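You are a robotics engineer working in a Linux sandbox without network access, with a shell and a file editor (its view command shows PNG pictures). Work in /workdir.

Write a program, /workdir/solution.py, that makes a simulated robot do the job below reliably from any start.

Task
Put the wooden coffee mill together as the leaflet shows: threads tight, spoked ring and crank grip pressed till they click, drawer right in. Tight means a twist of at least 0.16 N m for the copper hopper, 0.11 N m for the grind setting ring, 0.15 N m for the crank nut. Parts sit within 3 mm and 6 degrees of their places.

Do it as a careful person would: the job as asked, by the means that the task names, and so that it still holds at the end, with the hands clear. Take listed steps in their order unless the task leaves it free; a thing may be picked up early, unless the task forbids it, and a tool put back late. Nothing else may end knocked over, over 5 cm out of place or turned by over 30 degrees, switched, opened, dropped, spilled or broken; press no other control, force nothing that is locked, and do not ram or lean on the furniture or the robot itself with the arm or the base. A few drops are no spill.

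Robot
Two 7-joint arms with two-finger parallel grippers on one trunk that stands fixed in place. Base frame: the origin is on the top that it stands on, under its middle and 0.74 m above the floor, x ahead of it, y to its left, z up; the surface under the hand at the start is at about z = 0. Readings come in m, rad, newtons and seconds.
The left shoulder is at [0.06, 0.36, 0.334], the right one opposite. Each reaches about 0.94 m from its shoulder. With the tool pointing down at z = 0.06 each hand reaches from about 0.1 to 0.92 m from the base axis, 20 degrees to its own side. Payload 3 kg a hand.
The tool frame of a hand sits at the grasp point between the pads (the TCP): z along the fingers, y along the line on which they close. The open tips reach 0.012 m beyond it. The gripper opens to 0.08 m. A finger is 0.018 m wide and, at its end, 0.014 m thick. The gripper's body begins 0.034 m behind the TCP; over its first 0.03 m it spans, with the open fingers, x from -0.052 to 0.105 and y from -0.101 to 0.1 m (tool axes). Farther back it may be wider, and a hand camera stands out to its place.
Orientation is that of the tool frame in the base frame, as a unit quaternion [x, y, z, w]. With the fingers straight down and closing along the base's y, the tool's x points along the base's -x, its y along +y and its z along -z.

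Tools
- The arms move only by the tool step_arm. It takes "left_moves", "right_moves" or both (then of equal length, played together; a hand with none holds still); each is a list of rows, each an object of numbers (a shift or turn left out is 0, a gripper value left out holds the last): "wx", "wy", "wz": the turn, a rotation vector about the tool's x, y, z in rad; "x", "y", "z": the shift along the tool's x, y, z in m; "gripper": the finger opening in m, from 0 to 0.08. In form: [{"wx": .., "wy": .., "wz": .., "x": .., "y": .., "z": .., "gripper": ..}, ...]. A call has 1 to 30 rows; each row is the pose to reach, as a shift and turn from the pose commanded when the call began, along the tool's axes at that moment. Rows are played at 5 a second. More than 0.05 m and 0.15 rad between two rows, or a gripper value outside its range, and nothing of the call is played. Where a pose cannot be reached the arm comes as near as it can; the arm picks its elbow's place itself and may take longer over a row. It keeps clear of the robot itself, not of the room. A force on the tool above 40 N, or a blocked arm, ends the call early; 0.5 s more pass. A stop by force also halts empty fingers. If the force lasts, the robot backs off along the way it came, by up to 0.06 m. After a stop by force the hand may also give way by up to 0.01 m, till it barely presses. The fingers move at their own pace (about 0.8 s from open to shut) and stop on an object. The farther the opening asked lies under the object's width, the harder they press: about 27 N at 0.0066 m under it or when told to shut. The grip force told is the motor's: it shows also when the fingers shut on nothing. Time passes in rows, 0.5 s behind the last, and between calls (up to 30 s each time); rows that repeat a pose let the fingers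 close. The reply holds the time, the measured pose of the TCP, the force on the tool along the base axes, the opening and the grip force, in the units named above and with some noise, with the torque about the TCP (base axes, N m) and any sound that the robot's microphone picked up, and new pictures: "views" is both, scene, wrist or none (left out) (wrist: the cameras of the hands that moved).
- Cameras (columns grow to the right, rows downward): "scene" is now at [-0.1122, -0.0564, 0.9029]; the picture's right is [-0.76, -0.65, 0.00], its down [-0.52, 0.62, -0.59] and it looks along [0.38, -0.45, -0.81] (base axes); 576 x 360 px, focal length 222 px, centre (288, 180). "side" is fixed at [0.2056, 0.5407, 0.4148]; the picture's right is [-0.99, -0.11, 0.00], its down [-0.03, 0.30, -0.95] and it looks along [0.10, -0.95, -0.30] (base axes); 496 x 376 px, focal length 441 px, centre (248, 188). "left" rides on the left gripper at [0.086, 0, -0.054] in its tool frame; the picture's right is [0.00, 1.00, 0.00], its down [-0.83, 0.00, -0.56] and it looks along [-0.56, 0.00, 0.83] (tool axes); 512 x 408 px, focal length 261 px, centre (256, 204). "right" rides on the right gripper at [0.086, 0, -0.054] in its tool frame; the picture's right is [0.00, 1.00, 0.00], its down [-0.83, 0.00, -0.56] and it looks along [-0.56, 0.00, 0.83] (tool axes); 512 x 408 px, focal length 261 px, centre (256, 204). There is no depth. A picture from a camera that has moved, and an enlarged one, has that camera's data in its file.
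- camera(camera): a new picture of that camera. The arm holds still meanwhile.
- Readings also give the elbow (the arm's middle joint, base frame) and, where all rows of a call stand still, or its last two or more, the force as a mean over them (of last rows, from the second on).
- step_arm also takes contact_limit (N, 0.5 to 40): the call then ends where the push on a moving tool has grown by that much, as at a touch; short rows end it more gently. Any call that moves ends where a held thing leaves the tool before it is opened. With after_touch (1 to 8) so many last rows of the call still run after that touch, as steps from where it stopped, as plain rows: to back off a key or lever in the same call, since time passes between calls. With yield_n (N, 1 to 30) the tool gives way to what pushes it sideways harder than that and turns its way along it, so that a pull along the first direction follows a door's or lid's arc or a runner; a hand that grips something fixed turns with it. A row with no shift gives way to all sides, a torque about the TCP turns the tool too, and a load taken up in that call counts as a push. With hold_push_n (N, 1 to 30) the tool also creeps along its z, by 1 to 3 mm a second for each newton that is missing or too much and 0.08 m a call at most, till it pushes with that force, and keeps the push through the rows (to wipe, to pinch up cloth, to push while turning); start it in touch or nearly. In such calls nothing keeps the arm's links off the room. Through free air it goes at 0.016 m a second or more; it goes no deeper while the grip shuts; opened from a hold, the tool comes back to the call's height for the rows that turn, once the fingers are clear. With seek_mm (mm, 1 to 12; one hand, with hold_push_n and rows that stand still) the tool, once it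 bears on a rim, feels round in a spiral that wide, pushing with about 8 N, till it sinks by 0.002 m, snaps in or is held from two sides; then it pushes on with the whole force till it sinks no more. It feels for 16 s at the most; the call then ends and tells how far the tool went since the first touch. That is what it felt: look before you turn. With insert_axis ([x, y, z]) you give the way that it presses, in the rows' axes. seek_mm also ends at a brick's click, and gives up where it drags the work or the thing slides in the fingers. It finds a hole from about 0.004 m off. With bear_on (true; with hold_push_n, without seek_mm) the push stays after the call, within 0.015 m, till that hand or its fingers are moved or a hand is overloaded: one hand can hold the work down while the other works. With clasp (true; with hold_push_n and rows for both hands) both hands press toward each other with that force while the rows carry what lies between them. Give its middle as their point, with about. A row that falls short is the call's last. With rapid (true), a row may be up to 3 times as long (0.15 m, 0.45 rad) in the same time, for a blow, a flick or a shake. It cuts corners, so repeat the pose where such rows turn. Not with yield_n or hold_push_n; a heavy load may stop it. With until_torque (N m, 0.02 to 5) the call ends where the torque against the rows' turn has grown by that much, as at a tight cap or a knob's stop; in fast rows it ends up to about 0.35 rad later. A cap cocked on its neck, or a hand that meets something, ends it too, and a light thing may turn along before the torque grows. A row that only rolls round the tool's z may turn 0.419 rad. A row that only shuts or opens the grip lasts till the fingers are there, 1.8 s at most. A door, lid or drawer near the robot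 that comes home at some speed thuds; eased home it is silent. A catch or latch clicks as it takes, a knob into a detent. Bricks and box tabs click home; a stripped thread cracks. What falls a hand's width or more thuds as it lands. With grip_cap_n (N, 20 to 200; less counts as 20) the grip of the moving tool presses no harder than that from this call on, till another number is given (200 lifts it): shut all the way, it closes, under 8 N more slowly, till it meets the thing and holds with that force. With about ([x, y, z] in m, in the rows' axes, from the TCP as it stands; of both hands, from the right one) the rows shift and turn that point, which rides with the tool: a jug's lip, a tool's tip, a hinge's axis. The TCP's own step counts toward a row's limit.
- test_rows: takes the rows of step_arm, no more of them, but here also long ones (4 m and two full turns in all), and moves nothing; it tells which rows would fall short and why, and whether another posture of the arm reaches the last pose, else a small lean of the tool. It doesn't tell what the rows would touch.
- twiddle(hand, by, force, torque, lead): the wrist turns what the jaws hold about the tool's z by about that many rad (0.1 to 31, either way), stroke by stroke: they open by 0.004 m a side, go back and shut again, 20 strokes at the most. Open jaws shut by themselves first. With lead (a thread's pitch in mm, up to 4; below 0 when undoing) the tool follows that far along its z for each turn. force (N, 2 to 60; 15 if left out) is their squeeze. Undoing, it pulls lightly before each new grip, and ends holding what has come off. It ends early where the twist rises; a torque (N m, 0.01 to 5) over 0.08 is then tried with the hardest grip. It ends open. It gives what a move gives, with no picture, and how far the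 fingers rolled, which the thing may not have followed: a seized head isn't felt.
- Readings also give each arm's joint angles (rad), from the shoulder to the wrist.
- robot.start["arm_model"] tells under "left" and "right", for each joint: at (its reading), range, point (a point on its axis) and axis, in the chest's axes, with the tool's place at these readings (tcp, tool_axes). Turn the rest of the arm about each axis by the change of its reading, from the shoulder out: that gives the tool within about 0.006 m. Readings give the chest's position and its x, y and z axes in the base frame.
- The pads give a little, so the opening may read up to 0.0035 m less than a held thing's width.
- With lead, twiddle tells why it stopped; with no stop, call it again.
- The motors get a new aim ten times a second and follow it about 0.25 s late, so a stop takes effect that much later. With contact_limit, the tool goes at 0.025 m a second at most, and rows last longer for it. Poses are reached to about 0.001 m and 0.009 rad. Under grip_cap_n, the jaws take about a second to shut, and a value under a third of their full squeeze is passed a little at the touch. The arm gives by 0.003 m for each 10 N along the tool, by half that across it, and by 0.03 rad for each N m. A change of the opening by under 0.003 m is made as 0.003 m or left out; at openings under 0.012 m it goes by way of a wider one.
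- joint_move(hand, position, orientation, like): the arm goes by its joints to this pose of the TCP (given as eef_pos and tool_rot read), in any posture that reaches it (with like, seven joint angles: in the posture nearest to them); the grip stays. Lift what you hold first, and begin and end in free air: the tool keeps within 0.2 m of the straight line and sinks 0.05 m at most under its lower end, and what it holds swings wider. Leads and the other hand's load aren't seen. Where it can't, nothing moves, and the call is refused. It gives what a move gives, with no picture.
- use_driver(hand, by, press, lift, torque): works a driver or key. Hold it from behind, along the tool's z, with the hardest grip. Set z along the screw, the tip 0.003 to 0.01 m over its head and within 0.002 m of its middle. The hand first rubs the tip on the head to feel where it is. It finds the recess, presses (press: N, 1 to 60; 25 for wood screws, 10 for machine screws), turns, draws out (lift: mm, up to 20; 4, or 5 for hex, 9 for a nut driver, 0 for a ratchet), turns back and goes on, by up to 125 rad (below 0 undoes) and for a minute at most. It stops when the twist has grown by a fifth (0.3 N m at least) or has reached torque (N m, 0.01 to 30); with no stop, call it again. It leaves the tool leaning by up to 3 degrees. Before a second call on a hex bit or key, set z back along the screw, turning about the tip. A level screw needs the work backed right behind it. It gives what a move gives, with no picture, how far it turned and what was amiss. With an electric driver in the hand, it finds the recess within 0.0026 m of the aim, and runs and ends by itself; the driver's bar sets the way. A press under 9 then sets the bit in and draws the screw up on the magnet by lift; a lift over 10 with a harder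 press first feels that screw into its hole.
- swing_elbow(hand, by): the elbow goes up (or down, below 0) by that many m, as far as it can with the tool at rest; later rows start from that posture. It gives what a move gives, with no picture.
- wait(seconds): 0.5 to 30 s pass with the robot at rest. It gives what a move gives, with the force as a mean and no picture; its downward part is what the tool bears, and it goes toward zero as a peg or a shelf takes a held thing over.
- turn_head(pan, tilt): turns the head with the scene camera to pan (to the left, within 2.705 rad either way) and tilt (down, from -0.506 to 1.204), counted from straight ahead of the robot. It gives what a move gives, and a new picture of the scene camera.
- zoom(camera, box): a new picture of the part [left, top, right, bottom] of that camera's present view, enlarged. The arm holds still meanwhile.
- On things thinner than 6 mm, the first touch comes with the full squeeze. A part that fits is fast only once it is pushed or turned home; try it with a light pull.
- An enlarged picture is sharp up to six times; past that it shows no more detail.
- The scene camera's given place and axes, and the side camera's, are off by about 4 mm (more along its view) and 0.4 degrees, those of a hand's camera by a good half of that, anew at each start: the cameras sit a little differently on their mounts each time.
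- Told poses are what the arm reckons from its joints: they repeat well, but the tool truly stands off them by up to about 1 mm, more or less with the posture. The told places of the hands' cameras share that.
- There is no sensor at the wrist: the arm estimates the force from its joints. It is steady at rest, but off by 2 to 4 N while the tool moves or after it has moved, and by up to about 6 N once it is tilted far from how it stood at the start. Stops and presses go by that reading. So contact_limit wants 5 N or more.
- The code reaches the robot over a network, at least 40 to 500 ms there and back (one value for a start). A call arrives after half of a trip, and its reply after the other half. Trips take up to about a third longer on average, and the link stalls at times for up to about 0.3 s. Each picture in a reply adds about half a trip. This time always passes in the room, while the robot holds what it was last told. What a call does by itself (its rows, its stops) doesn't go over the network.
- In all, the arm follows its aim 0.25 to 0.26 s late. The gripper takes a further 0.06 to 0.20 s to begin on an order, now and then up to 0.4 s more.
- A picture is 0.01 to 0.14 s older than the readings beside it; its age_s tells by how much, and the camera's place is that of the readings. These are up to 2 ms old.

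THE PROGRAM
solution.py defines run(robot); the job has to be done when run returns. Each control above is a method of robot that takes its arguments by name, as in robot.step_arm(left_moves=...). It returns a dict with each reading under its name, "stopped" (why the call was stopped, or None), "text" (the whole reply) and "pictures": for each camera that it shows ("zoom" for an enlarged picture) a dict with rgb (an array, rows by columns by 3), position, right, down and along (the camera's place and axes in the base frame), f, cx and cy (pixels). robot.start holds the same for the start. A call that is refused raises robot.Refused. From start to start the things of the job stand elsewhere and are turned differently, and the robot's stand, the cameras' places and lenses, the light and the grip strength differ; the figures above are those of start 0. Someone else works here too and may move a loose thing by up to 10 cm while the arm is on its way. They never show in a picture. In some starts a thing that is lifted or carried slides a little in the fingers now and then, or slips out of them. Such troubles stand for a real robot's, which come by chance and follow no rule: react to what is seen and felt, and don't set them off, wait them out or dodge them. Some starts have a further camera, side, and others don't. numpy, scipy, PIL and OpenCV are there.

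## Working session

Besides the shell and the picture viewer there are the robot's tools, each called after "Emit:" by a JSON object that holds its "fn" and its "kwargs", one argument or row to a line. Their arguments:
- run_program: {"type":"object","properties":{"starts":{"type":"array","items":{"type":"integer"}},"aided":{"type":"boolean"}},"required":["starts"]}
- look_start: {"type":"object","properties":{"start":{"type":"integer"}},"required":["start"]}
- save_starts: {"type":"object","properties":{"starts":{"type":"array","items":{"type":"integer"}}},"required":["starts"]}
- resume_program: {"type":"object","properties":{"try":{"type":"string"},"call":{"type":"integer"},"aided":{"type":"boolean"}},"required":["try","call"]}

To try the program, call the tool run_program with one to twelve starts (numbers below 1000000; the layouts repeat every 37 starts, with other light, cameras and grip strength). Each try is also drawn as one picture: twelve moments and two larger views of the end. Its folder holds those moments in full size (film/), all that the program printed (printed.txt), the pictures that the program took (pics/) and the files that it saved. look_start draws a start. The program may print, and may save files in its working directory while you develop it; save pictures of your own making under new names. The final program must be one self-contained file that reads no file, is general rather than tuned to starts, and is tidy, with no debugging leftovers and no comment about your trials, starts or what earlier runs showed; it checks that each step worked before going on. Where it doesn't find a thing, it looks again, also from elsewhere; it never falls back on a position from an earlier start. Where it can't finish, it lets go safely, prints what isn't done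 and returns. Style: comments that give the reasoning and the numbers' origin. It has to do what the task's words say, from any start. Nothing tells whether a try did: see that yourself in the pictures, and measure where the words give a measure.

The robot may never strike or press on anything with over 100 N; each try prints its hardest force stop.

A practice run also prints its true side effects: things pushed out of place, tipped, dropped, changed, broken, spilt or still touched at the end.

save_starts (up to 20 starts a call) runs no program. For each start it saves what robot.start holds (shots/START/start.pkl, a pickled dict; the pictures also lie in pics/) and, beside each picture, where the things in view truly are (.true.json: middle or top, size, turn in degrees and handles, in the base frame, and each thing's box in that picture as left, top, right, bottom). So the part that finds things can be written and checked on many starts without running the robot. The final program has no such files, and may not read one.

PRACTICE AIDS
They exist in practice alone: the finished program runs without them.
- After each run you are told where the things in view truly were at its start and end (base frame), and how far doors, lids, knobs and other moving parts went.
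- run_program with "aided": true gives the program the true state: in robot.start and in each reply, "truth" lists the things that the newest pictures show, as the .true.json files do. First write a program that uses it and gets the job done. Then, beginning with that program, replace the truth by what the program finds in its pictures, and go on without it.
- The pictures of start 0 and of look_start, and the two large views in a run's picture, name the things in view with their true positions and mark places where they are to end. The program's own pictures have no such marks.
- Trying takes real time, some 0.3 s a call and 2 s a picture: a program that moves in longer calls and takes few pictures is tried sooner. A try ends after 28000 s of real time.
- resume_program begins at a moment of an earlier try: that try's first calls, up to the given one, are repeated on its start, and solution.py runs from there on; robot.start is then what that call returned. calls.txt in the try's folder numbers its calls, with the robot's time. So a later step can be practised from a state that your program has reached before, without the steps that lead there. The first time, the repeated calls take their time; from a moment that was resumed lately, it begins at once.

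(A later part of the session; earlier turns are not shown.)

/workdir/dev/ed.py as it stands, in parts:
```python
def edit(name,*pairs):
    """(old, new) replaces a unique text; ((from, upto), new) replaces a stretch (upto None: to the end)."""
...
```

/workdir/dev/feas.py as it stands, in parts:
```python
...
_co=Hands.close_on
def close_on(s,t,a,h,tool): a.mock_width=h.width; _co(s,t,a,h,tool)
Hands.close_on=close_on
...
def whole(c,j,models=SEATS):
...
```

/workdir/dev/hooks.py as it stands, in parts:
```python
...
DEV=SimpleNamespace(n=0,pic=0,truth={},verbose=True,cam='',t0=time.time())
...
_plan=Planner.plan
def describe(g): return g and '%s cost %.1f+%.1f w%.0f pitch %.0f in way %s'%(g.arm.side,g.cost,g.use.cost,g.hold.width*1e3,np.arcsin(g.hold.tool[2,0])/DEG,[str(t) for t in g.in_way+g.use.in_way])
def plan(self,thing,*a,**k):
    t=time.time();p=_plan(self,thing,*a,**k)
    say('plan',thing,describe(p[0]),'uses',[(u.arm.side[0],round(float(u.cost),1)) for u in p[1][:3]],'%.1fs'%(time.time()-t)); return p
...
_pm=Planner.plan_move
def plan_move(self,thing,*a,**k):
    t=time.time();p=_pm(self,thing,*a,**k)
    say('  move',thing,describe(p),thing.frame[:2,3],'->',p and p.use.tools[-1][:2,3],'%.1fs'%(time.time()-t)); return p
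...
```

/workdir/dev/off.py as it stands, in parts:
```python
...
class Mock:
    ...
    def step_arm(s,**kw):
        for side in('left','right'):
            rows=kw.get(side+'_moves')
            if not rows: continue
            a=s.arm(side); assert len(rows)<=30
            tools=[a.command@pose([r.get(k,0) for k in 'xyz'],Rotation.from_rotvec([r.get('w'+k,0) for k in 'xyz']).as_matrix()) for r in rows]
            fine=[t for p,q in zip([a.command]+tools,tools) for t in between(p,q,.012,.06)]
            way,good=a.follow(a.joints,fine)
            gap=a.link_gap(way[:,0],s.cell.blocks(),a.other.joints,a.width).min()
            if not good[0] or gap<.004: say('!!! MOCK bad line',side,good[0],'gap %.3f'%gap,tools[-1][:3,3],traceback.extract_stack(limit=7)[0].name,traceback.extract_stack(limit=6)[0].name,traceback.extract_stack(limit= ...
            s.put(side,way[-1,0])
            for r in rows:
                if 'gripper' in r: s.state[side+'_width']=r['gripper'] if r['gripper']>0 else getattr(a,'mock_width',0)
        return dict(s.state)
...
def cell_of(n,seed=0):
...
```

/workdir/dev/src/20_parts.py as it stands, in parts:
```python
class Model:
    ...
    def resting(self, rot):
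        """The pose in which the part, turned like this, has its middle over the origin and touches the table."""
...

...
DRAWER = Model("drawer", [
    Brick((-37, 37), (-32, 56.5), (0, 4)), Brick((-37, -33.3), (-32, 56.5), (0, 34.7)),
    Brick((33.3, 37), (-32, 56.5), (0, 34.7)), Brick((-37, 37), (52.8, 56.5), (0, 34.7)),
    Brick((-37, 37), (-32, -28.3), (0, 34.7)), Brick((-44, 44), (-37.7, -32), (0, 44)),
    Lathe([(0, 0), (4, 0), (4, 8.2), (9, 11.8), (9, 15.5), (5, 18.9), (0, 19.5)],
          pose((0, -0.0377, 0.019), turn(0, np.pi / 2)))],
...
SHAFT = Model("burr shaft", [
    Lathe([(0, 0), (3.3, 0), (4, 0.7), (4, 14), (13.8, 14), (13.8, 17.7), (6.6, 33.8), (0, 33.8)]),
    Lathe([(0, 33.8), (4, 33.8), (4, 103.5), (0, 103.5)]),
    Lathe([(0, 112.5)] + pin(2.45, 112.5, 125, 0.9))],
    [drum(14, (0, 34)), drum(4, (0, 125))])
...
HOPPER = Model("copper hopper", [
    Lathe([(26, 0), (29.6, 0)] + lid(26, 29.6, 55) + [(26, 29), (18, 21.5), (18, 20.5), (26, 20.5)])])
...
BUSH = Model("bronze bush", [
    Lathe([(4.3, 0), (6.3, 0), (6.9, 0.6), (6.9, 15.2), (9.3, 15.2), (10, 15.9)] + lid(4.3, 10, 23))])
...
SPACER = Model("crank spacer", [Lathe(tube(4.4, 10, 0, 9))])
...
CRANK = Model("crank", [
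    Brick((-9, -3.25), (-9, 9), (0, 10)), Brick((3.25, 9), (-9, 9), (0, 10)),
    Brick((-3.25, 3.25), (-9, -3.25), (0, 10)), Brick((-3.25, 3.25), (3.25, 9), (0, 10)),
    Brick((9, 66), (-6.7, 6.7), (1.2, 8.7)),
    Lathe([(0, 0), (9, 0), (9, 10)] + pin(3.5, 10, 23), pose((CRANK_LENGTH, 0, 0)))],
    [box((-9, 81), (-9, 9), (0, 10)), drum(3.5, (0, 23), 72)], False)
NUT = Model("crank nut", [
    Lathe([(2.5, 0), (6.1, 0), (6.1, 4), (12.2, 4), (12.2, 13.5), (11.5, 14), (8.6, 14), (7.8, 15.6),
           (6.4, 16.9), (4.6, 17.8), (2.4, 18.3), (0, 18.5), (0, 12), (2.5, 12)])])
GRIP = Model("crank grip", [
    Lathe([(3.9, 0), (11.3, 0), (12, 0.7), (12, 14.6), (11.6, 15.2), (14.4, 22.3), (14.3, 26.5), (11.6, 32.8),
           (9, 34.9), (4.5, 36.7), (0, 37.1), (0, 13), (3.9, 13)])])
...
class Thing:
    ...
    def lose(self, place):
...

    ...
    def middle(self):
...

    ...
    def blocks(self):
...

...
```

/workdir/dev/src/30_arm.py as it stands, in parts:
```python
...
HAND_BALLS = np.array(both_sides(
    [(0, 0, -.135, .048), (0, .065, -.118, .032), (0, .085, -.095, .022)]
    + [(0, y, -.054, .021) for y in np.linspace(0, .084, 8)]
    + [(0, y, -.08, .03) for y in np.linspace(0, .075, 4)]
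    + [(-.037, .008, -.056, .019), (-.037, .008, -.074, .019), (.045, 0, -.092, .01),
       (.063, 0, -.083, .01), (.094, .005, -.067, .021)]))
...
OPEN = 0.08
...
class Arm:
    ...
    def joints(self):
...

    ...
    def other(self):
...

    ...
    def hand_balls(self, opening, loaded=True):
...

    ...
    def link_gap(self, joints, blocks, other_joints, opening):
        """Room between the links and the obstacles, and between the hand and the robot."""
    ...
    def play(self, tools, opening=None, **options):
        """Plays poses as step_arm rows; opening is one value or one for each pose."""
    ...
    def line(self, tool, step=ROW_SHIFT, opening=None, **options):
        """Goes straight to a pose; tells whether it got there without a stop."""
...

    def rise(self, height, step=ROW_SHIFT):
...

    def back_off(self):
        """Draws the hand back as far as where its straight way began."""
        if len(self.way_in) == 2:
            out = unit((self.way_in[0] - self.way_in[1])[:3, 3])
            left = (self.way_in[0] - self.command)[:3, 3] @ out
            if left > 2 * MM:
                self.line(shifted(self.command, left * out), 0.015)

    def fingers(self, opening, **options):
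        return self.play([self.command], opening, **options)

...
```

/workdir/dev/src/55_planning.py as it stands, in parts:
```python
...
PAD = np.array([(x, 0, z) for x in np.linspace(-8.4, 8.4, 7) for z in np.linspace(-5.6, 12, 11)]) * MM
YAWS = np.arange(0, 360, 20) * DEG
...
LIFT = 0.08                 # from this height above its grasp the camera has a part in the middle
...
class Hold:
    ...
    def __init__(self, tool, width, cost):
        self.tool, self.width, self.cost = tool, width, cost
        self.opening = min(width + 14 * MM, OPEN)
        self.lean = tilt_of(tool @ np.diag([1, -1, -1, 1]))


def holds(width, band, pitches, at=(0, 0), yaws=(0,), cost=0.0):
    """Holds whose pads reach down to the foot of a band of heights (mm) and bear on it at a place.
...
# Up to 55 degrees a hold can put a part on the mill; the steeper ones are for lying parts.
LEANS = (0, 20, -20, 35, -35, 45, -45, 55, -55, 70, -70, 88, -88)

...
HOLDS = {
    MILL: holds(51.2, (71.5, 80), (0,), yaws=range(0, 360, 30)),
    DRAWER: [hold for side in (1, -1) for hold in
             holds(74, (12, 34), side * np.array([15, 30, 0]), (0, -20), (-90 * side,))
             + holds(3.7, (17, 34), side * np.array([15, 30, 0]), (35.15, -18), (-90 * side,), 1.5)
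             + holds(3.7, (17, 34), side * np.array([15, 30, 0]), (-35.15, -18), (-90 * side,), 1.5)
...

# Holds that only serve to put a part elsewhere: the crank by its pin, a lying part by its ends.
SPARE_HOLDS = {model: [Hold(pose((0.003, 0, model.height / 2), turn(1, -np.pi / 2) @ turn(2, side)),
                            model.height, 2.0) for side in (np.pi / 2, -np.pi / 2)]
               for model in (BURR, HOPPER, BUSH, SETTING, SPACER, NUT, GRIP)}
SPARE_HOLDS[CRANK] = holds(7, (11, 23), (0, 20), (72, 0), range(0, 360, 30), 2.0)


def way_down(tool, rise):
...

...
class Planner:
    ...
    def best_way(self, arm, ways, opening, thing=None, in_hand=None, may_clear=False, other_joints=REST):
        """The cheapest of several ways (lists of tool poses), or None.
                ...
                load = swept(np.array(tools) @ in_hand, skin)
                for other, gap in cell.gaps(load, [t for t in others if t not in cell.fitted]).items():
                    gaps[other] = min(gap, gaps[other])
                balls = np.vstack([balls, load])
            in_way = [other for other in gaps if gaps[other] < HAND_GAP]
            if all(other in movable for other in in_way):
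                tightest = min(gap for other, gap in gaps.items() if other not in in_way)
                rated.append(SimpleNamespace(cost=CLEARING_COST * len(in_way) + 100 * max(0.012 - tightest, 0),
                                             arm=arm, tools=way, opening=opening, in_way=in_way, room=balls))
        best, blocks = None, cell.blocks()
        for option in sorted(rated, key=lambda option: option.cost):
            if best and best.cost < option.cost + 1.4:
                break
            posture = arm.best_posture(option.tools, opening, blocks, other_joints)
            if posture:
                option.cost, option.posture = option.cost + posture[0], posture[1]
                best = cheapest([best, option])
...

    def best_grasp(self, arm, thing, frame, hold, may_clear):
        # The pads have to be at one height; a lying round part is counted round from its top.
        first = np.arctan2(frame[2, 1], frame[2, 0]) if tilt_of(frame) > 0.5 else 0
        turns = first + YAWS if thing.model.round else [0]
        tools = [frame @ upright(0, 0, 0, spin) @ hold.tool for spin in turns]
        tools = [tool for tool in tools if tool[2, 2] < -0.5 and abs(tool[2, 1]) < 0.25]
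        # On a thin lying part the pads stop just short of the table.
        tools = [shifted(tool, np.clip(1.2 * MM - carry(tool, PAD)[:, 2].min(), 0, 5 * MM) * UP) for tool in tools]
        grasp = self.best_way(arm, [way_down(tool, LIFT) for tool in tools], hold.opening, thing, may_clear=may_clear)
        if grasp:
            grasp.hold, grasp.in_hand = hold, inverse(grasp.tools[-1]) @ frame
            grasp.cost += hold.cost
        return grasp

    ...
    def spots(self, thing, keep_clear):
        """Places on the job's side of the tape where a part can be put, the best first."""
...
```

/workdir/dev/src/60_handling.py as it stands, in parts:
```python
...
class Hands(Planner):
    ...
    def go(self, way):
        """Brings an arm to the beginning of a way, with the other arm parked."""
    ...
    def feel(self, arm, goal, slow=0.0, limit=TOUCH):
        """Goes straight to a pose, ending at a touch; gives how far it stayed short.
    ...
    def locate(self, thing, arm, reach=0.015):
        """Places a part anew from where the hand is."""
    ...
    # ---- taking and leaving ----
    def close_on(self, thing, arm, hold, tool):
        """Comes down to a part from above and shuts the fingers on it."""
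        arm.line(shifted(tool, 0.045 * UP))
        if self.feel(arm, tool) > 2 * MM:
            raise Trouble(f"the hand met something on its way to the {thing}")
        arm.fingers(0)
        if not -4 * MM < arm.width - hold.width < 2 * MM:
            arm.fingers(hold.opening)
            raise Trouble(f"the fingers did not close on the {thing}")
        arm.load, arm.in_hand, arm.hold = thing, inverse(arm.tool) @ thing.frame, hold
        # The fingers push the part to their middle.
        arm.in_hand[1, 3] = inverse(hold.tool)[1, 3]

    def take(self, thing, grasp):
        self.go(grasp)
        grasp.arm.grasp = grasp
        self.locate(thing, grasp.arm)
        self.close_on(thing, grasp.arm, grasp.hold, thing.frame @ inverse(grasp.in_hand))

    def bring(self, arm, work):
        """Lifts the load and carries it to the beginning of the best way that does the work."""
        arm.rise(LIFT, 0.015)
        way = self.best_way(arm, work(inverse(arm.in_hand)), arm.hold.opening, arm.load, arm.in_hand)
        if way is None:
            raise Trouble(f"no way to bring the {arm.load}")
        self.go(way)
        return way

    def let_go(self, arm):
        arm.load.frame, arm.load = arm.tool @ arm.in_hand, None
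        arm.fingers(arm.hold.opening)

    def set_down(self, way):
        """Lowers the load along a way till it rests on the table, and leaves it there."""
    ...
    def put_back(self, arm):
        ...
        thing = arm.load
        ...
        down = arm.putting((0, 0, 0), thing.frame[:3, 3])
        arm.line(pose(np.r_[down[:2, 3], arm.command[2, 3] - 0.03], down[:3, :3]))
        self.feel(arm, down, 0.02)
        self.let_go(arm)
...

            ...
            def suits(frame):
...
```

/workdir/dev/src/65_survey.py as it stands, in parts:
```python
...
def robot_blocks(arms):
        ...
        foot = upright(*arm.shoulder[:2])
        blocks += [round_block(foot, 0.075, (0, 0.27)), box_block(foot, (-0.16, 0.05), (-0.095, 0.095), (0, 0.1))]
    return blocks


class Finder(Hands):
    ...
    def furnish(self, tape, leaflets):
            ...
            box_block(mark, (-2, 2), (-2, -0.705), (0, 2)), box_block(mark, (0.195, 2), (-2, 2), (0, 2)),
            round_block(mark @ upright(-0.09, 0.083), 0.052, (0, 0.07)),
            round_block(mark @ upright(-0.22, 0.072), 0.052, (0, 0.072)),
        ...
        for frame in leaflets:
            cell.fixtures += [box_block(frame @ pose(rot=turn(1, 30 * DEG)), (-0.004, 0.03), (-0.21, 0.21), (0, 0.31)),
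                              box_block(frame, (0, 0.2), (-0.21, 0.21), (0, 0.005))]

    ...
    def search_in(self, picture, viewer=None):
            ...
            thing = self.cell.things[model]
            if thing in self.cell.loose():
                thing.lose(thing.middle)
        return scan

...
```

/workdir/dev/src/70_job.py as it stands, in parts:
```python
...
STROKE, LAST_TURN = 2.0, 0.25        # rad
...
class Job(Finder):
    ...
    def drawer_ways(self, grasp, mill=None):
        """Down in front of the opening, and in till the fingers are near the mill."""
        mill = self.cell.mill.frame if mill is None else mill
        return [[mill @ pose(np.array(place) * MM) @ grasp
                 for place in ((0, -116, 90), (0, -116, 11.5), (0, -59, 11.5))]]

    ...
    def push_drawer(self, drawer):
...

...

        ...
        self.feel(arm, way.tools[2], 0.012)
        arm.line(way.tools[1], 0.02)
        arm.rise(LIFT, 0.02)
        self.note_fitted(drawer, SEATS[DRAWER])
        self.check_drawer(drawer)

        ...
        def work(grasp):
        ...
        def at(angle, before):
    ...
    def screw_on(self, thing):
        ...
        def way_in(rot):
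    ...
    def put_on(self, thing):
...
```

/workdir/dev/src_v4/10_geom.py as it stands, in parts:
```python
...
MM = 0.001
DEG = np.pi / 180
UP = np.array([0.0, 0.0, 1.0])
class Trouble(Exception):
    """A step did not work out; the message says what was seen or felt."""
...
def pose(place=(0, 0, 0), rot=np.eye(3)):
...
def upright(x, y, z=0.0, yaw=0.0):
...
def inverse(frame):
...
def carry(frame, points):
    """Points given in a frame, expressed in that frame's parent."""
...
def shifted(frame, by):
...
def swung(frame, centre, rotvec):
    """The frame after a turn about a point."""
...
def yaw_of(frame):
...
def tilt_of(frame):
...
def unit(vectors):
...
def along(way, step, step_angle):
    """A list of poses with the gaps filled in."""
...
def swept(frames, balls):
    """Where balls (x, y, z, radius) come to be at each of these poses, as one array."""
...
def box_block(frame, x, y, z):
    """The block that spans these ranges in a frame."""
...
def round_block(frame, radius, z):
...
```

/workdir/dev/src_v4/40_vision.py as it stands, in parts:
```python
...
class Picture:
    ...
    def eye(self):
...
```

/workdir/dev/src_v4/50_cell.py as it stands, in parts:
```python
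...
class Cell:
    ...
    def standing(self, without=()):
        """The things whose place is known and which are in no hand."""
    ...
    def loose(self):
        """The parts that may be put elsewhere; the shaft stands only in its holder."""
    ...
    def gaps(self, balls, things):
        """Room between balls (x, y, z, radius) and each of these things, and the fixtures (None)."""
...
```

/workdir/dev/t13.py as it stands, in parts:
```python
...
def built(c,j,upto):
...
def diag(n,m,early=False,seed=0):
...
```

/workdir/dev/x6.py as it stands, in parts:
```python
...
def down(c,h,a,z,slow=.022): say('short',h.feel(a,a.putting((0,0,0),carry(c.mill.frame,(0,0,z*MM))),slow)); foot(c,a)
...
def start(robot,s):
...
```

View /workdir/dev/o.png

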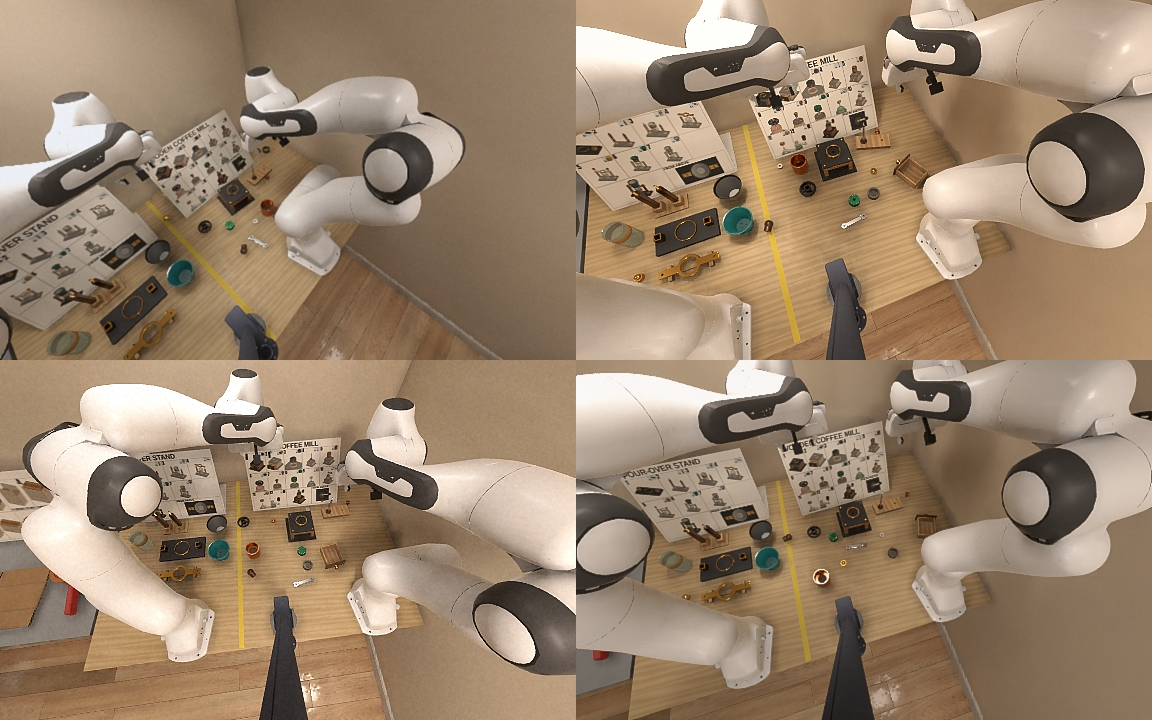

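```bash
cd /workdir; python3 - <<'E'
import sys; sys.path.insert(0,'dev'); from ed import edit
edit('55_planning.py',
('''# Holds that only serve to put a part elsewhere: the crank by its pin, a lying part by its ends.
''','''# Holds that only serve to put a part elsewhere: a lying part by its ends, the crank by its pin
# or its arm, the drawer by the far ends of its walls.
'''),
('''SPARE_HOLDS[CRANK] = holds(7, (11, 23), (0, 20), (72, 0), range(0, 360, 30), 2.0)
''','''SPARE_HOLDS[CRANK] = (holds(7, (11, 23), (0, 20), (72, 0), range(0, 360, 30), 2.0)
                      + holds(13.4, (1.5, 8.7), (0, 25, -25, 50), (40, 0), (0, 180), 2.0))
SPARE_HOLDS[DRAWER] = [hold for side in (1, -1) for hold in
                       holds(3.7, (17, 34), (0, 25, -25, 50), (35.15 * side, 35), (90, -90), 2.0)
                       + holds(3.7, (17, 34), (45, -45), (0, 54.65), (90 + 90 * side,), 2.6)]
# In a tight place the hand may come askew; the fingers turn the part their way as they shut.
SKEWS = np.array([0, 6, -6, 13, -13, 21, -21, 30, -30]) * DEG
'''),
('arm=arm, tools=way, opening=opening, in_way=in_way, room=balls))','arm=arm, tools=way, opening=opening, skew=0, in_way=in_way, room=balls))'),
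(('    def best_grasp(','    def plan(self'),'''    def best_grasp(self, arm, thing, frame, hold, may_clear, skew=None):
        """The best way to a part at a pose. With a skew the fingers open less and may come in aslant."""
        # The pads have to be at one height; a lying round part is counted round from its top.
        lies = tilt_of(frame) > 0.5
        first = np.arctan2(frame[2, 1], frame[2, 0]) if lies else 0
        tools = [frame @ upright(0, 0, 0, spin) @ hold.tool for spin in (first + YAWS if thing.model.round else [0])]
        tools = [tool for tool in tools if tool[2, 2] < -0.5 and abs(tool[2, 1]) < 0.25]
        # On a thin lying part the pads stop just short of the table.
        tools = [shifted(tool, np.clip(1.2 * MM - carry(tool, PAD)[:, 2].min(), 0, 5 * MM) * UP) for tool in tools]
        opening, ways = hold.opening, [way_down(tool, LIFT) for tool in tools]
        if skew is not None:
            across = 0 if thing.model.round and not lies else abs(skew)
            opening = min(hold.width / np.cos(across) + 0.018 * np.tan(across) + 9 * MM, OPEN)
            tools = [swung(tool, tool[:3, 3], skew * UP) for tool in tools]
            ways = ([way_down(tool, LIFT) for tool in tools]
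                    + [[tool @ pose((0, 0, -LIFT)), tool] for tool in tools if tool[2, 2] > -0.98])
        grasp = self.best_way(arm, ways, opening, thing, may_clear=may_clear)
        if grasp:
            tool, grasp.skew = grasp.tools[-1], skew or 0
            grasp.hold, grasp.in_hand = hold, inverse(swung(tool, tool[:3, 3], -grasp.skew * UP)) @ frame
            grasp.cost += hold.cost
        return grasp

'''),
(('    def plan_move(',None),'''    def plan_move(self, thing, keep_clear, suits, may_clear):
        """A grasp and a use that set a part down at a free spot that suits, or None."""
        for skew in [None, *SKEWS]:
            grasps = [self.best_grasp(arm, thing, thing.frame, hold, may_clear, skew)
                      for hold in HOLDS[thing.model] + SPARE_HOLDS.get(thing.model, []) for arm in self.cell.arms]
            grasps = sorted(filter(None, grasps), key=lambda grasp: grasp.cost)
            # A lying part is stood up if that can be done, else it is laid down again.
            for rot in [np.eye(3)] * (thing.model is not SHAFT) + [thing.frame[:3, :3]] * bool(thing.lies):
                grasp = self.plan_rest(thing, thing.model.resting(rot), grasps, keep_clear, suits)
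                if grasp:
                    return grasp
        return None

    def plan_rest(self, thing, rest, grasps, keep_clear, suits):
        """The first of these grasps with which a part can be set down in a resting pose, with its use."""
        able = [grasp for grasp in grasps if (rest @ inverse(grasp.in_hand))[2, 2] < -0.5]
        able = [grasp for grasp in able if len(grasp.in_way) == len(able[0].in_way)][:5]
        for spot in self.spots(thing, keep_clear)[:25] if able else []:
            frames = [spot @ upright(0, 0, 0, yaw) @ rest for yaw in YAWS[::2]]
            if thing.model.round and rest[2, 2] == 1:
                frames = frames if suits(frames[0]) else []
            else:
                frames = [frame for frame in frames if suits(frame)]
            for grasp in able if frames else []:
                grasp.work = lambda tool: [way_down(frame @ tool, LIFT) for frame in frames]
                grasp.use = self.best_way(grasp.arm, grasp.work(inverse(grasp.in_hand)), grasp.hold.opening,
                                          thing, grasp.in_hand)
                if grasp.use and grasp.use.cost < 4:
                    return grasp
        return None
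'''))
edit('30_arm.py',
(('    def back_off(self):','    def fingers('),'''    def short_of(self, tool, distance):
        """The pose that lies so far before a pose, on the straight way that the hand is on."""
        return shifted(tool, distance * unit((self.way_in[0] - self.way_in[1])[:3, 3]))

    def back_off(self):
        """Draws the hand back as far as where its straight way began."""
        if len(self.way_in) == 2:
            left = (self.way_in[0] - self.command)[:3, 3] @ self.short_of(np.eye(4), 1)[:3, 3]
            if left > 2 * MM:
                self.line(self.short_of(self.command, left), 0.015)

'''))
edit('60_handling.py',
(('    def close_on(','        arm.load, arm.in_hand, arm.hold = thing'),'''    def close_on(self, thing, arm, hold, tool):
        """Comes down to a part and shuts the fingers on it."""
        opening = arm.width
        arm.line(arm.short_of(tool, 0.045))
        if self.feel(arm, tool) > 2 * MM:
            raise Trouble(f"the hand met something on its way to the {thing}")
        arm.fingers(0)
        if not -4 * MM < arm.width - hold.width < 2 * MM:
            arm.fingers(opening)
            thing.lose(thing.middle) if thing in self.cell.loose() else None
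            raise Trouble(f"the fingers did not close on the {thing}")
'''),
('            thing.lose(thing.middle) if thing in self.cell.loose() else None\n','            if thing in self.cell.loose():\n                thing.lose(thing.middle)\n'),
(('    def take(self','        way = self.best_way(arm, work(inverse'),'''    def take(self, thing, grasp):
        arm = grasp.arm
        self.go(grasp)
        self.locate(thing, arm)
        pinch = carry(thing.frame, inverse(grasp.in_hand)[:3, 3])
        frame = swung(thing.frame, pinch, grasp.skew * UP)
        tool = frame @ inverse(grasp.in_hand)
        room = swept(along([arm.command, tool], 0.015, 0.1), arm.hand_balls(grasp.opening))
        if min(self.cell.gaps(room, self.cell.standing([thing])).values()) < -MM:
            raise Trouble(f"the {thing} stands too near to something for the hand as it is")
        arm.grasp, thing.frame = grasp, frame
        self.close_on(thing, arm, grasp.hold, tool)

    def bring(self, arm, work):
        """Lifts the load and carries it to the beginning of the best way that does the work."""
        arm.line(arm.short_of(arm.command, LIFT), 0.015)
'''),
('''        arm.line(pose(np.r_[down[:2, 3], arm.command[2, 3] - 0.03], down[:3, :3]))
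''','''        arm.line(arm.short_of(down, 0.05))
'''))
edit('65_survey.py',
('''        blocks += [round_block(foot, 0.075, (0, 0.27)), box_block(foot, (-0.16, 0.05), (-0.095, 0.095), (0, 0.1))]
''','''        blocks += [round_block(foot, 0.075, (0, 0.27)), box_block(foot, (-0.16, 0), (-0.075, 0.075), (0, 0.14)),
                   box_block(foot, (-0.16, 0.045), (-0.095, 0.095), (0, 0.025))]
'''))
edit('70_job.py',
('''        """Down in front of the opening, and in till the fingers are near the mill."""''','''        """Down in front of the opening, in till the fingers are near the mill, and up again."""'''),
('''((0, -116, 90), (0, -116, 11.5), (0, -59, 11.5))]]''','''((0, -116, 90), (0, -116, 11.5), (0, -59, 11.5), (0, -59, 90))]]'''),
('''        arm.line(way.tools[1], 0.02)
        arm.rise(LIFT, 0.02)
''','''        arm.line(way.tools[1], 0.02)
        arm.back_off()
'''),
('''            arm.fingers(arm.hold.opening)
            arm.line(at(0, done + STROKE))
''','''            arm.fingers(arm.hold.opening)
            arm.play([at(a, done + STROKE - a) for a in np.linspace(STROKE, 0, 21)[1:]])
'''))
E
cd dev; cat > t14.py <<'E'
from feas import *
from t13 import built
for n,m in((0,NUT),(0,DRAWER),(5,CRANK),(13,NUT),(16,BUSH),(19,SPACER),(31,GRIP),(26,GRIP),(20,DRAWER))[int(sys.argv[1])::2]:
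    print('==',n,m.name); c,j=cell_of(n); built(c,j,m); FAILS.clear(); t=time.time()
    whole(c,j,[m]) if m is not GRIP else j.put_on(c.things[m]); print(FAILS,'%.0fs'%(time.time()-t))
E
sed -i "s/def describe(g): return g and '%s cost %.1f+%.1f w%.0f pitch %.0f in way %s'%(g.arm.side,g.cost,g.use.cost,g.hold.width\*1e3,np.arcsin(g.hold.tool\[2,0\])\/DEG,/def describe(g): return g and '%s cost %.1f+%.1f w%.0f pitch %.0f skew %.0f in way %s'%(g.arm.side,g.cost,g.use.cost,g.hold.width*1e3,np.arcsin(g.hold.tool[2,0])\/DEG,g.skew\/DEG,/" hooks.py
(timeout 400 python3 t14.py 0 > /tmp/a.txt 2>&1 & timeout 400 python3 t14.py 1 > /tmp/b.txt 2>&1; wait); cat /tmp/a.txt /tmp/b.txt | grep -v ' plan ' | cut -c1-170 | uniq -f1 | head -60
```

```text
== 0 crank nut
[0]   move crank nut left cost 2.3+1.1 w24 pitch 0 skew -6 in way [] [ 0.58 -0.05] -> [ 0.42 -0.15] 3.0s
[] 10s
== 5 crank
[43]   move crank left cost 3.8+1.2 w18 pitch -20 skew 6 in way [] [ 0.24 -0.33] -> [ 0.4 -0.2] 2.5s
[] 8s
== 16 bronze bush
[76]   move bronze bush right cost 5.1+0.8 w20 pitch -88 skew 0 in way [] [ 0.49 -0.31] -> [ 0.31 -0.01] 0.6s
[] 6s
== 31 crank grip
[105]   move crank grip None [0.41 0.14] -> None 1.0s
Traceback (most recent call last):
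  File "/workdir/dev/t14.py", line 5, in <module>
    whole(c,j,[m]) if m is not GRIP else j.put_on(c.things[m]); print(FAILS,'%.0fs'%(time.time()-t))
                                         ~~~~~~~~^^^^^^^^^^^^^
  File "/workdir/dev/src/70_job.py", line 494, in put_on
    self.leave(self.lower_on(thing))
  File "/workdir/dev/src/70_job.py", line 208, in lower_on
    grasp = self.prepare(thing, self.holds_on(model), work, self.arms_for(model))
  File "/workdir/dev/src/60_handling.py", line 218, in prepare
    raise Trouble(f"no hand can take the {thing} to its place")
lib.Trouble: no hand can take the crank grip to its place
== 0 drawer
[0]   move drawer right cost 3.8+1.3 w4 pitch 45 skew 0 in way [] [ 0.18 -0.48] -> [0.13 0.  ] 1.0s
[14]   move copper hopper right cost 0.9+0.9 w59 pitch 40 skew 0 in way [] [ 0.27 -0.36] -> [ 0.39 -0.63] 2.1s
[25]   move crank spacer left cost 1.4+1.3 w20 pitch 0 skew 0 in way [] [ 0.27 -0.29] -> [ 0.36 -0.07] 1.7s
[] 15s
== 13 crank nut
[64]   move crank nut None [ 0.13 -0.45] -> None 6.8s
['no hand can take the crank nut to its place [crank nut [ 0.13 -0.45]]'] 7s
== 19 crank spacer
[64]   move crank spacer None [ 0.5  -0.18] -> None 5.6s
['no hand can take the crank spacer to its place [crank spacer [ 0.5  -0.18]]'] 7s
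== 26 crank grip
[64]   move crank grip left cost 3.0+1.6 w37 pitch 0 skew 0 in way [] [0.14 0.14] -> [ 0.24 -0.02] 0.8s
[76]   move crank grip right cost 2.9+0.9 w37 pitch 0 skew 0 in way [] [ 0.26 -0.02] -> [ 0.24 -0.02] 4.9s
[90]   move crank grip right cost 2.4+0.4 w37 pitch 0 skew 0 in way [] [ 0.26 -0.02] -> [ 0.24 -0.02] 4.6s
[110]   move crank grip right cost 2.4+0.4 w37 pitch 0 skew 0 in way [] [ 0.26 -0.02] -> [ 0.24 -0.02] 4.7s
[160]   move crank grip right cost 2.4+0.4 w37 pitch 0 skew 0 in way [] [ 0.26 -0.02] -> [ 0.24 -0.02] 4.9s
Traceback (most recent call last):
  File "/workdir/dev/t14.py", line 5, in <module>
    whole(c,j,[m]) if m is not GRIP else j.put_on(c.things[m]); print(FAILS,'%.0fs'%(time.time()-t))
                                         ~~~~~~~~^^^^^^^^^^^^^
  File "/workdir/dev/src/70_job.py", line 494, in put_on
    self.leave(self.lower_on(thing))
  File "/workdir/dev/src/70_job.py", line 208, in lower_on
    grasp = self.prepare(thing, self.holds_on(model), work, self.arms_for(model))
  File "/workdir/dev/src/60_handling.py", line 218, in prepare
    raise Trouble(f"no hand can take the {thing} to its place")
lib.Trouble: no hand can take the crank grip to its place
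```

```bash
cd /workdir; python3 - <<'E'
import sys; sys.path.insert(0,'dev'); from ed import edit
edit('55_planning.py',('LEANS = (0, 20, -20, 35, -35, 45, -45, 55, -55, 70, -70, 88, -88)','LEANS = (0, 20, -20, 35, -35, 45, -45, 55, -55, 10, -10, 68, -68, 79, -79, 90, -90)'))
E
cd dev; python3 - <<'E'
from t13 import *
for a in((13,NUT),(19,SPACER),(31,GRIP),(31,GRIP,False,1),(31,GRIP,False,2)): diag(*a)
c,j=cell_of(31); print([(k,b[0][:3,3]) for k,b in enumerate(c.fixtures) if k in(8,9,10,11,12)]); print(DEV.truth[GRIP])
import json
print([t for t in c.robot.start['truth'] if 'filter' in t['name'] or 'drip' in t['name']][:4])
from feas import *
c,j=cell_of(26); built(c,j,GRIP); t=c.things[GRIP]
t.frame=upright(.24,-.02,0,0)@GRIP.resting(GRIP.on_side)
for yaw in range(0,360,40):
  t.frame=upright(.24,-.02,0,yaw*DEG)@GRIP.resting(GRIP.on_side)
  gs=[(a.side[0],round(h.lean/DEG),g and round(g.cost-h.cost,1),g and round((inverse(g.in_hand))[2,2],2)) for h in HOLDS[GRIP] if 30*DEG<h.lean<56*DEG for a in c.arms for g in [j.best_grasp(a,t,t.frame,h,False)] if g]
  print(yaw,gs)
E
```

```text
13 crank nut [ 0.13 -0.45  0.01]
   right w24 lean 55 c2.1 heading 128 hand -4 fix7 at step 0 ball 43 link 13
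   right w24 lean 55 c2.1 heading 148 hand 4 table at step 0 ball 15 link 4
   right w24 lean 55 c2.1 heading 108 hand -7 fix7 at step 0 ball 43 link 6
19 crank spacer [ 0.5  -0.18  0.  ]
   right w20 lean 0 c0.0 heading 0 hand 2 fix14 at step 0 ball 32 link 38
   right w20 lean 10 c3.0 heading 16 hand -2 l body at step 0 ball 10 link 43
   left w20 lean 0 c0.0 heading 0 hand 2 fix14 at step 0 ball 32 link 5
31 crank grip [0.4  0.16 0.01]
   left w29 lean 6 c4.5 heading 110 hand -1 fix10 at step 0 ball 8 link 102
   right w29 lean 6 c4.5 heading 110 hand -1 fix10 at step 0 ball 8 link 76
   left w29 lean 6 c4.8 heading 110 hand -3 fix10 at step 0 ball 32 link 94
31 crank grip [0.4  0.16 0.01]
   left w29 lean 6 c4.5 heading 110 hand -1 fix10 at step 0 ball 8 link 102
   right w29 lean 6 c4.5 heading 110 hand -1 fix10 at step 0 ball 8 link 76
   left w29 lean 6 c4.8 heading 110 hand -3 fix10 at step 0 ball 32 link 94
31 crank grip [0.4  0.16 0.01]
   left w29 lean 6 c4.5 heading 110 hand -1 fix10 at step 0 ball 8 link 102
   right w29 lean 6 c4.5 heading 110 hand -1 fix10 at step 0 ball 8 link 76
   left w29 lean 6 c4.8 heading 110 hand -3 fix10 at step 0 ball 32 link 94
[(8, array([ 0.53, -1.19,  1.  ])), (9, array([1.63, 0.17, 1.  ])), (10, array([0.44, 0.25, 0.04])), (11, array([0.31, 0.24, 0.04])), (12, array([0.45, 0.61, 0.04]))]
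{'name': 'crank grip', 'centre': [0.404, 0.161, 0.014], 'size': [0.029, 0.029, 0.037], 'yaw': 20.0, 'tilt': 84, 'foot_top_z': [-0.008, 0.036], 'box': [206, 174, 216, 182]}
[{'name': 'mesh filter', 'centre': [0.44, 0.25, 0.032], 'size': [0.091, 0.091, 0.064], 'yaw': -90.0, 'tilt': 0, 'foot_top_z': [0.0, 0.064], 'box': [422, 0, 512, 74]}, {'name': 'mesh filter', 'centre': [0.44, 0.25, 0.032], 'size': [0.091, 0.091, 0.064], 'yaw': -90.0, 'tilt': 0, 'foot_top_z': [0.0, 0.064]}, {'name': 'mesh filter', 'centre': [0.44, 0.25, 0.032], 'size': [0.091, 0.091, 0.064], 'yaw': -90.0, 'tilt': 0, 'foot_top_z': [0.0, 0.064], 'box': [94, 330, 182, 376]}, {'name': 'mesh filter', 'centre': [0.44, 0.25, 0.032], 'size': [0.091, 0.091, 0.064], 'yaw': -90.0, 'tilt': 0, 'foot_top_z': [0.0, 0.064], 'box': [173, 160, 196, 182]}]
0 []
40 []
80 [('l', 35, np.float64(1.5), np.float64(-0.82)), ('r', 35, np.float64(0.8), np.float64(-0.82)), ('l', 45, np.float64(1.5), np.float64(-0.71)), ('r', 45, np.float64(0.8), np.float64(-0.71)), ('l', 55, np.float64(1.7), np.float64(-0.57)), ('r', 55, np.float64(1.2), np.float64(-0.57)), ('l', 55, np.float64(1.5), np.float64(-0.57)), ('r', 55, np.float64(0.7), np.float64(-0.57))]
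120 [('r', 35, np.float64(1.5), np.float64(-0.82)), ('l', 45, np.float64(2.7), np.float64(-0.71)), ('r', 45, np.float64(1.1), np.float64(-0.71)), ('l', 55, np.float64(1.9), np.float64(-0.57)), ('r', 55, np.float64(1.5), np.float64(-0.57)), ('l', 55, np.float64(1.7), np.float64(-0.57)), ('r', 55, np.float64(1.0), np.float64(-0.57))]
160 [('l', 55, np.float64(5.4), np.float64(-0.57)), ('r', 55, np.float64(4.6), np.float64(-0.57)), ('l', 55, np.float64(1.8), np.float64(-0.57)), ('r', 55, np.float64(1.9), np.float64(-0.57))]
200 [('r', 45, np.float64(3.0), np.float64(-0.71)), ('l', 55, np.float64(4.3), np.float64(-0.57)), ('l', 55, np.float64(1.7), np.float64(-0.57)), ('r', 55, np.float64(1.5), np.float64(-0.57))]
240 []
280 []
320 []
```

```bash
cd /workdir; python3 - <<'E'
import sys; sys.path.insert(0,'dev'); from ed import edit
edit('55_planning.py',
('''            tools = [swung(tool, tool[:3, 3], skew * UP) for tool in tools]
''','''            tools = [shifted(tool, aside * np.cross(tool[:3, 1], UP)) for tool in tools for aside in (0, 4 * MM, -4 * MM)]
            tools = [swung(tool, tool[:3, 3], skew * UP) for tool in tools]
'''),
('''With a skew the fingers open less and may come in aslant."""''','''

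        With a skew, for tight places, the fingers open less and may come aslant and a little off the middle."""'''),
('at a pose. \n','at a pose.\n'))
edit('65_survey.py',('0.083), 0.052, (0, 0.07))','0.083), 0.048, (0, 0.067))'),('(-0.004, 0.03), (-0.21, 0.21), (0, 0.31))','(-0.003, 0.03), (-0.21, 0.21), (0, 0.31))'))
E
cd dev; python3 - <<'E'
from feas import *
from t13 import built
print([ (t['name'],t['centre'],t['size']) for t in cell_of(31)[0].robot.start['truth'] if t['centre'][1]>.17 and t['centre'][1]<.32][:3])
for n,m in((13,NUT),(19,SPACER),(31,GRIP)):
    print('==',n,m.name); c,j=cell_of(n); built(c,j,m); j.plan_move(c.things[m],[],lambda f:True,True)
c,j=cell_of(26); built(c,j,GRIP); t=c.things[GRIP]
_pr=Planner.plan_rest
def pr(s,thing,rest,grasps,*a):
    g=_pr(s,thing,rest,grasps,*a); print('rest',rest[2,2].round(2),[(g.arm.side[0],round(g.hold.lean/DEG),round(g.cost,1),len(g.in_way),round((rest@inverse(g.in_hand))[2,2],2)) for g in grasps if (rest@inverse(g.in_hand))[2,2]<-.5][:6],'->',g and g.hold.width, 'yaw',yaw_of(thing.frame)/DEG); return g
Planner.plan_rest=pr
n=[0]; _mv=Hands.move
def mv(s,*a,**k):
    n[0]+=1
    if n[0]>2: raise SystemExit
    return _mv(s,*a,**k)
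Hands.move=mv
j.put_on(t)
E
```

```text
[('mesh filter', [0.44, 0.25, 0.032], [0.091, 0.091, 0.064]), ('mesh filter', [0.44, 0.25, 0.032], [0.091, 0.091, 0.064]), ('mesh filter', [0.44, 0.25, 0.032], [0.091, 0.091, 0.064])]
== 13 crank nut
[0]   move crank nut right cost 4.8+1.3 w24 pitch 55 skew 6 in way [] [ 0.13 -0.45] -> [ 0.46 -0.25] 7.5s
== 19 crank spacer
[0]   move crank spacer right cost 2.1+0.9 w20 pitch 0 skew 0 in way [] [ 0.5  -0.18] -> [ 0.29 -0.01] 0.8s
== 31 crank grip
[0]   move crank grip right cost 6.4+1.0 w29 pitch -90 skew 0 in way [] [0.41 0.14] -> [ 0.28 -0.01] 0.7s
[0] plan crank grip None uses [('r', 0.5), ('l', 0.7)] 0.2s
rest 1.0 [] -> None yaw 22.999999999999996
rest 0.1 [('l', 90, np.float64(3.0), 0, np.float64(-0.76)), ('r', 90, np.float64(3.7), 0, np.float64(-0.93)), ('r', 90, np.float64(4.0), 0, np.float64(-0.76)), ('r', 68, np.float64(5.4), 0, np.float64(-0.96)), ('r', 79, np.float64(5.5), 0, np.float64(-1.0)), ('l', 90, np.float64(5.7), 0, np.float64(-0.93))] -> 0.0369 yaw 22.999999999999996
[0]   move crank grip left cost 3.0+1.6 w37 pitch 0 skew 0 in way [] [0.14 0.14] -> [ 0.24 -0.02] 1.1s
[12] plan crank grip None uses [('r', 0.5), ('l', 0.9)] 0.2s
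rest 1.0 [('r', 55, np.float64(4.2), 0, np.float64(-0.57)), ('l', 55, np.float64(5.1), 0, np.float64(-0.57))] -> None yaw -177.00000000000003
rest 0.1 [('r', 90, np.float64(2.9), 0, np.float64(-0.93)), ('l', 90, np.float64(3.1), 0, np.float64(-0.93)), ('l', 90, np.float64(3.1), 0, np.float64(-0.93)), ('r', 90, np.float64(3.7), 0, np.float64(-0.93)), ('r', 55, np.float64(4.2), 0, np.float64(-0.87)), ('r', 68, np.float64(4.9), 0, np.float64(-0.96))] -> 0.0369 yaw -177.00000000000003
[12]   move crank grip right cost 2.9+0.9 w37 pitch 0 skew 0 in way [] [ 0.26 -0.02] -> [ 0.24 -0.02] 6.7s
[26] plan crank grip None uses [('r', 0.6), ('l', 0.7)] 0.2s
```

```bash
cd /workdir; python3 - <<'E'
import sys; sys.path.insert(0,'dev'); from ed import edit
edit('55_planning.py',
('''        self.lean = tilt_of(tool @ np.diag([1, -1, -1, 1]))
''','''        self.lean = tilt_of(tool @ np.diag([1, -1, -1, 1]))
        # Whether it can both take a lying part and stand it on the table.
        self.rights = 30 * DEG < self.lean < 56 * DEG and (carry(tool, HAND_BALLS[:, :3])[:, 2] > HAND_BALLS[:, 3]).all()
'''))
edit('60_handling.py',
('''for hold in HOLDS[thing.model]
                             if grasp is None and 30 * DEG < hold.lean < 56 * DEG]''','''for hold in HOLDS[thing.model]
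                             if grasp is None and hold.rights]'''))
E
cd dev; python3 - <<'E'
from feas import *
from t13 import built
for m in HOLDS: print(m.name,[round(np.arcsin(h.tool[2,0])/DEG) for h in HOLDS[m] if h.rights],end='; ')
c,j=cell_of(26); built(c,j,GRIP); j.put_on(c.things[GRIP])
c,j=cell_of(18); built(c,j,HOPPER)
_pl=Arm.play
def pl(a,tools,opening=None,**k):
    r=_pl(a,tools,opening,**k)
    if opening==0: print(a.side,a.joints.round(2),'gap %.3f'%a.link_gap(a.joints,c.blocks(),a.other.joints,a.width))
    return r
Arm.play=pl
j.screw_on(c.things[HOPPER])
E
```

```text
mill body []; drawer []; ring burr [35, -35, 45, 55]; burr shaft [35, -35, 45, -45, 55, -55]; copper hopper [40, 35, 45, -45, 55]; spoked ring [35, 45]; bronze bush [35, -35, 45, 55]; grind setting ring [35, -35, 45, 55]; crank spacer [35, 45]; crank []; crank nut [35, 45, 55]; crank grip [35, -35, 45, 55]; [0] plan crank grip None uses [('r', 0.5), ('l', 0.7)] 0.2s
[0]   move crank grip left cost 3.0+2.2 w37 pitch 0 skew 0 in way [] [0.14 0.14] -> [ 0.24 -0.02] 1.0s
[13] plan crank grip None uses [('r', 0.5), ('l', 1.1)] 0.2s
[13]   move crank grip right cost 3.4+1.4 w29 pitch -35 skew 0 in way [] [ 0.25 -0.01] -> [ 0.24 -0.02] 0.6s
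[28] plan crank grip right cost 2.4+1.2 w29 pitch 0 skew 0 in way [] uses [('r', 1.2)] 0.3s
[40] plan copper hopper left cost 3.0+1.6 w59 pitch 40 skew 0 in way [] uses [('r', 1.1), ('l', 1.6), ('r', 1.8)] 2.2s
left [0.44 0.79 0.87 2.26 0.16 0.55 1.11] gap 0.028
left [ 1.01  0.94  0.21  1.23 -0.77  1.45 -0.79] gap 0.081
left [ 1.01  0.94  0.2   1.23 -0.77  1.45 -0.79] gap 0.080
left [ 1.02  0.94  0.19  1.23 -0.76  1.45 -0.79] gap 0.078
left [ 1.03  0.93  0.18  1.23 -0.75  1.44 -0.79] gap 0.077
left [ 1.04  0.93  0.16  1.23 -0.74  1.43 -0.8 ] gap 0.075
left [ 1.05  0.93  0.14  1.23 -0.72  1.43 -0.8 ] gap 0.073
left [ 1.07  0.93  0.11  1.23 -0.7   1.42 -0.81] gap 0.069
left [ 1.09  0.93  0.08  1.24 -0.68  1.41 -0.82] gap 0.065
left [ 1.13  0.93  0.03  1.24 -0.64  1.39 -0.83] gap 0.060
left [ 1.17  0.93 -0.04  1.24 -0.59  1.37 -0.85] gap 0.052
left [ 1.24  0.93 -0.14  1.25 -0.51  1.35 -0.89] gap 0.041
[99] !!! MOCK bad line left False gap 0.015 [ 0.44 -0.22  0.11] st screw_by_strokes pl
left [ 1.33  0.95 -0.28  1.26 -0.4   1.32 -0.94] gap 0.025
[101] !!! MOCK bad line left False gap 0.015 [ 0.44 -0.21  0.11] st screw_by_strokes pl
[103] !!! MOCK bad line left False gap 0.016 [ 0.44 -0.22  0.11] st screw_by_strokes pl
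left [ 1.33  0.94 -0.27  1.26 -0.4   1.32 -0.93] gap 0.026
[105] !!! MOCK bad line left False gap 0.016 [ 0.44 -0.21  0.11] st screw_by_strokes pl
[107] !!! MOCK bad line left False gap -0.078 [ 0.44 -0.22  0.11] st screw_by_strokes pl
[108] !!! MOCK bad line left False gap -0.078 [-0.01  0.43  0.53] screw_by_strokes fingers pl
left [ 13.98   1.15  -1.58   3.69   4.91 -10.36  -4.66] gap -0.078
[109] !!! MOCK bad line left False gap -0.072 [ 0.44 -0.21  0.11] st screw_by_strokes pl
[110] !!! MOCK bad line left False gap -0.062 [ 0.44 -0.21  0.11] screw_by_strokes fingers pl
[111] !!! MOCK bad line left False gap -0.062 [ 0.44 -0.22  0.11] st screw_by_strokes pl
[112] !!! MOCK bad line left False gap -0.047 [ 0.44 -0.22  0.11] screw_by_strokes fingers pl
left [  8.14   1.84  -1.78   1.19   7.49 -10.9   -1.59] gap -0.047
[113] !!! MOCK bad line left False gap -0.062 [ 0.44 -0.21  0.11] st screw_by_strokes pl
[114] !!! MOCK bad line left False gap -0.062 [ 0.44 -0.21  0.11] screw_by_strokes fingers pl
[115] !!! MOCK bad line left False gap -0.062 [ 0.44 -0.22  0.11] st screw_by_strokes pl
[116] !!! MOCK bad line left False gap -0.047 [ 0.44 -0.22  0.11] screw_by_strokes fingers pl
left [  8.15   1.83  -1.76   1.19   7.47 -10.91  -1.59] gap -0.047
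[117] !!! MOCK bad line left False gap -0.047 [ 0.44 -0.22  0.11] let_go fingers pl
[118] !!! MOCK bad line left False gap -0.050 [ 0.44 -0.22  0.18] line <genexpr> pl
[119] !!! MOCK bad line left False gap -0.049 [ 0.44 -0.22  0.18] go fingers plTraceback (most recent call last):
  File "<stdin>", line 12, in <module>
  File "/workdir/dev/src/70_job.py", line 326, in screw_on
    arm, _ = self.inspect([arm])
             ~~~~~~~~~~~~^^^^^^^
  File "/workdir/dev/src/60_handling.py", line 107, in inspect
    arm = self.face(carry(self.cell.mill.frame, (0, 0, top - 0.03)), 0.21, arms, headings)
  File "/workdir/dev/src/60_handling.py", line 52, in face
    self.go(way)
    ~~~~~~~^^^^^
  File "/workdir/dev/src/60_handling.py", line 16, in go
    way.arm.travel(way.posture)
    ~~~~~~~~~~~~~~^^^^^^^^^^^^^
  File "/workdir/dev/src/30_arm.py", line 359, in travel
    raise Trouble(f"no free way for the {self.side} arm")
lib.Trouble: no free way for the left arm
```

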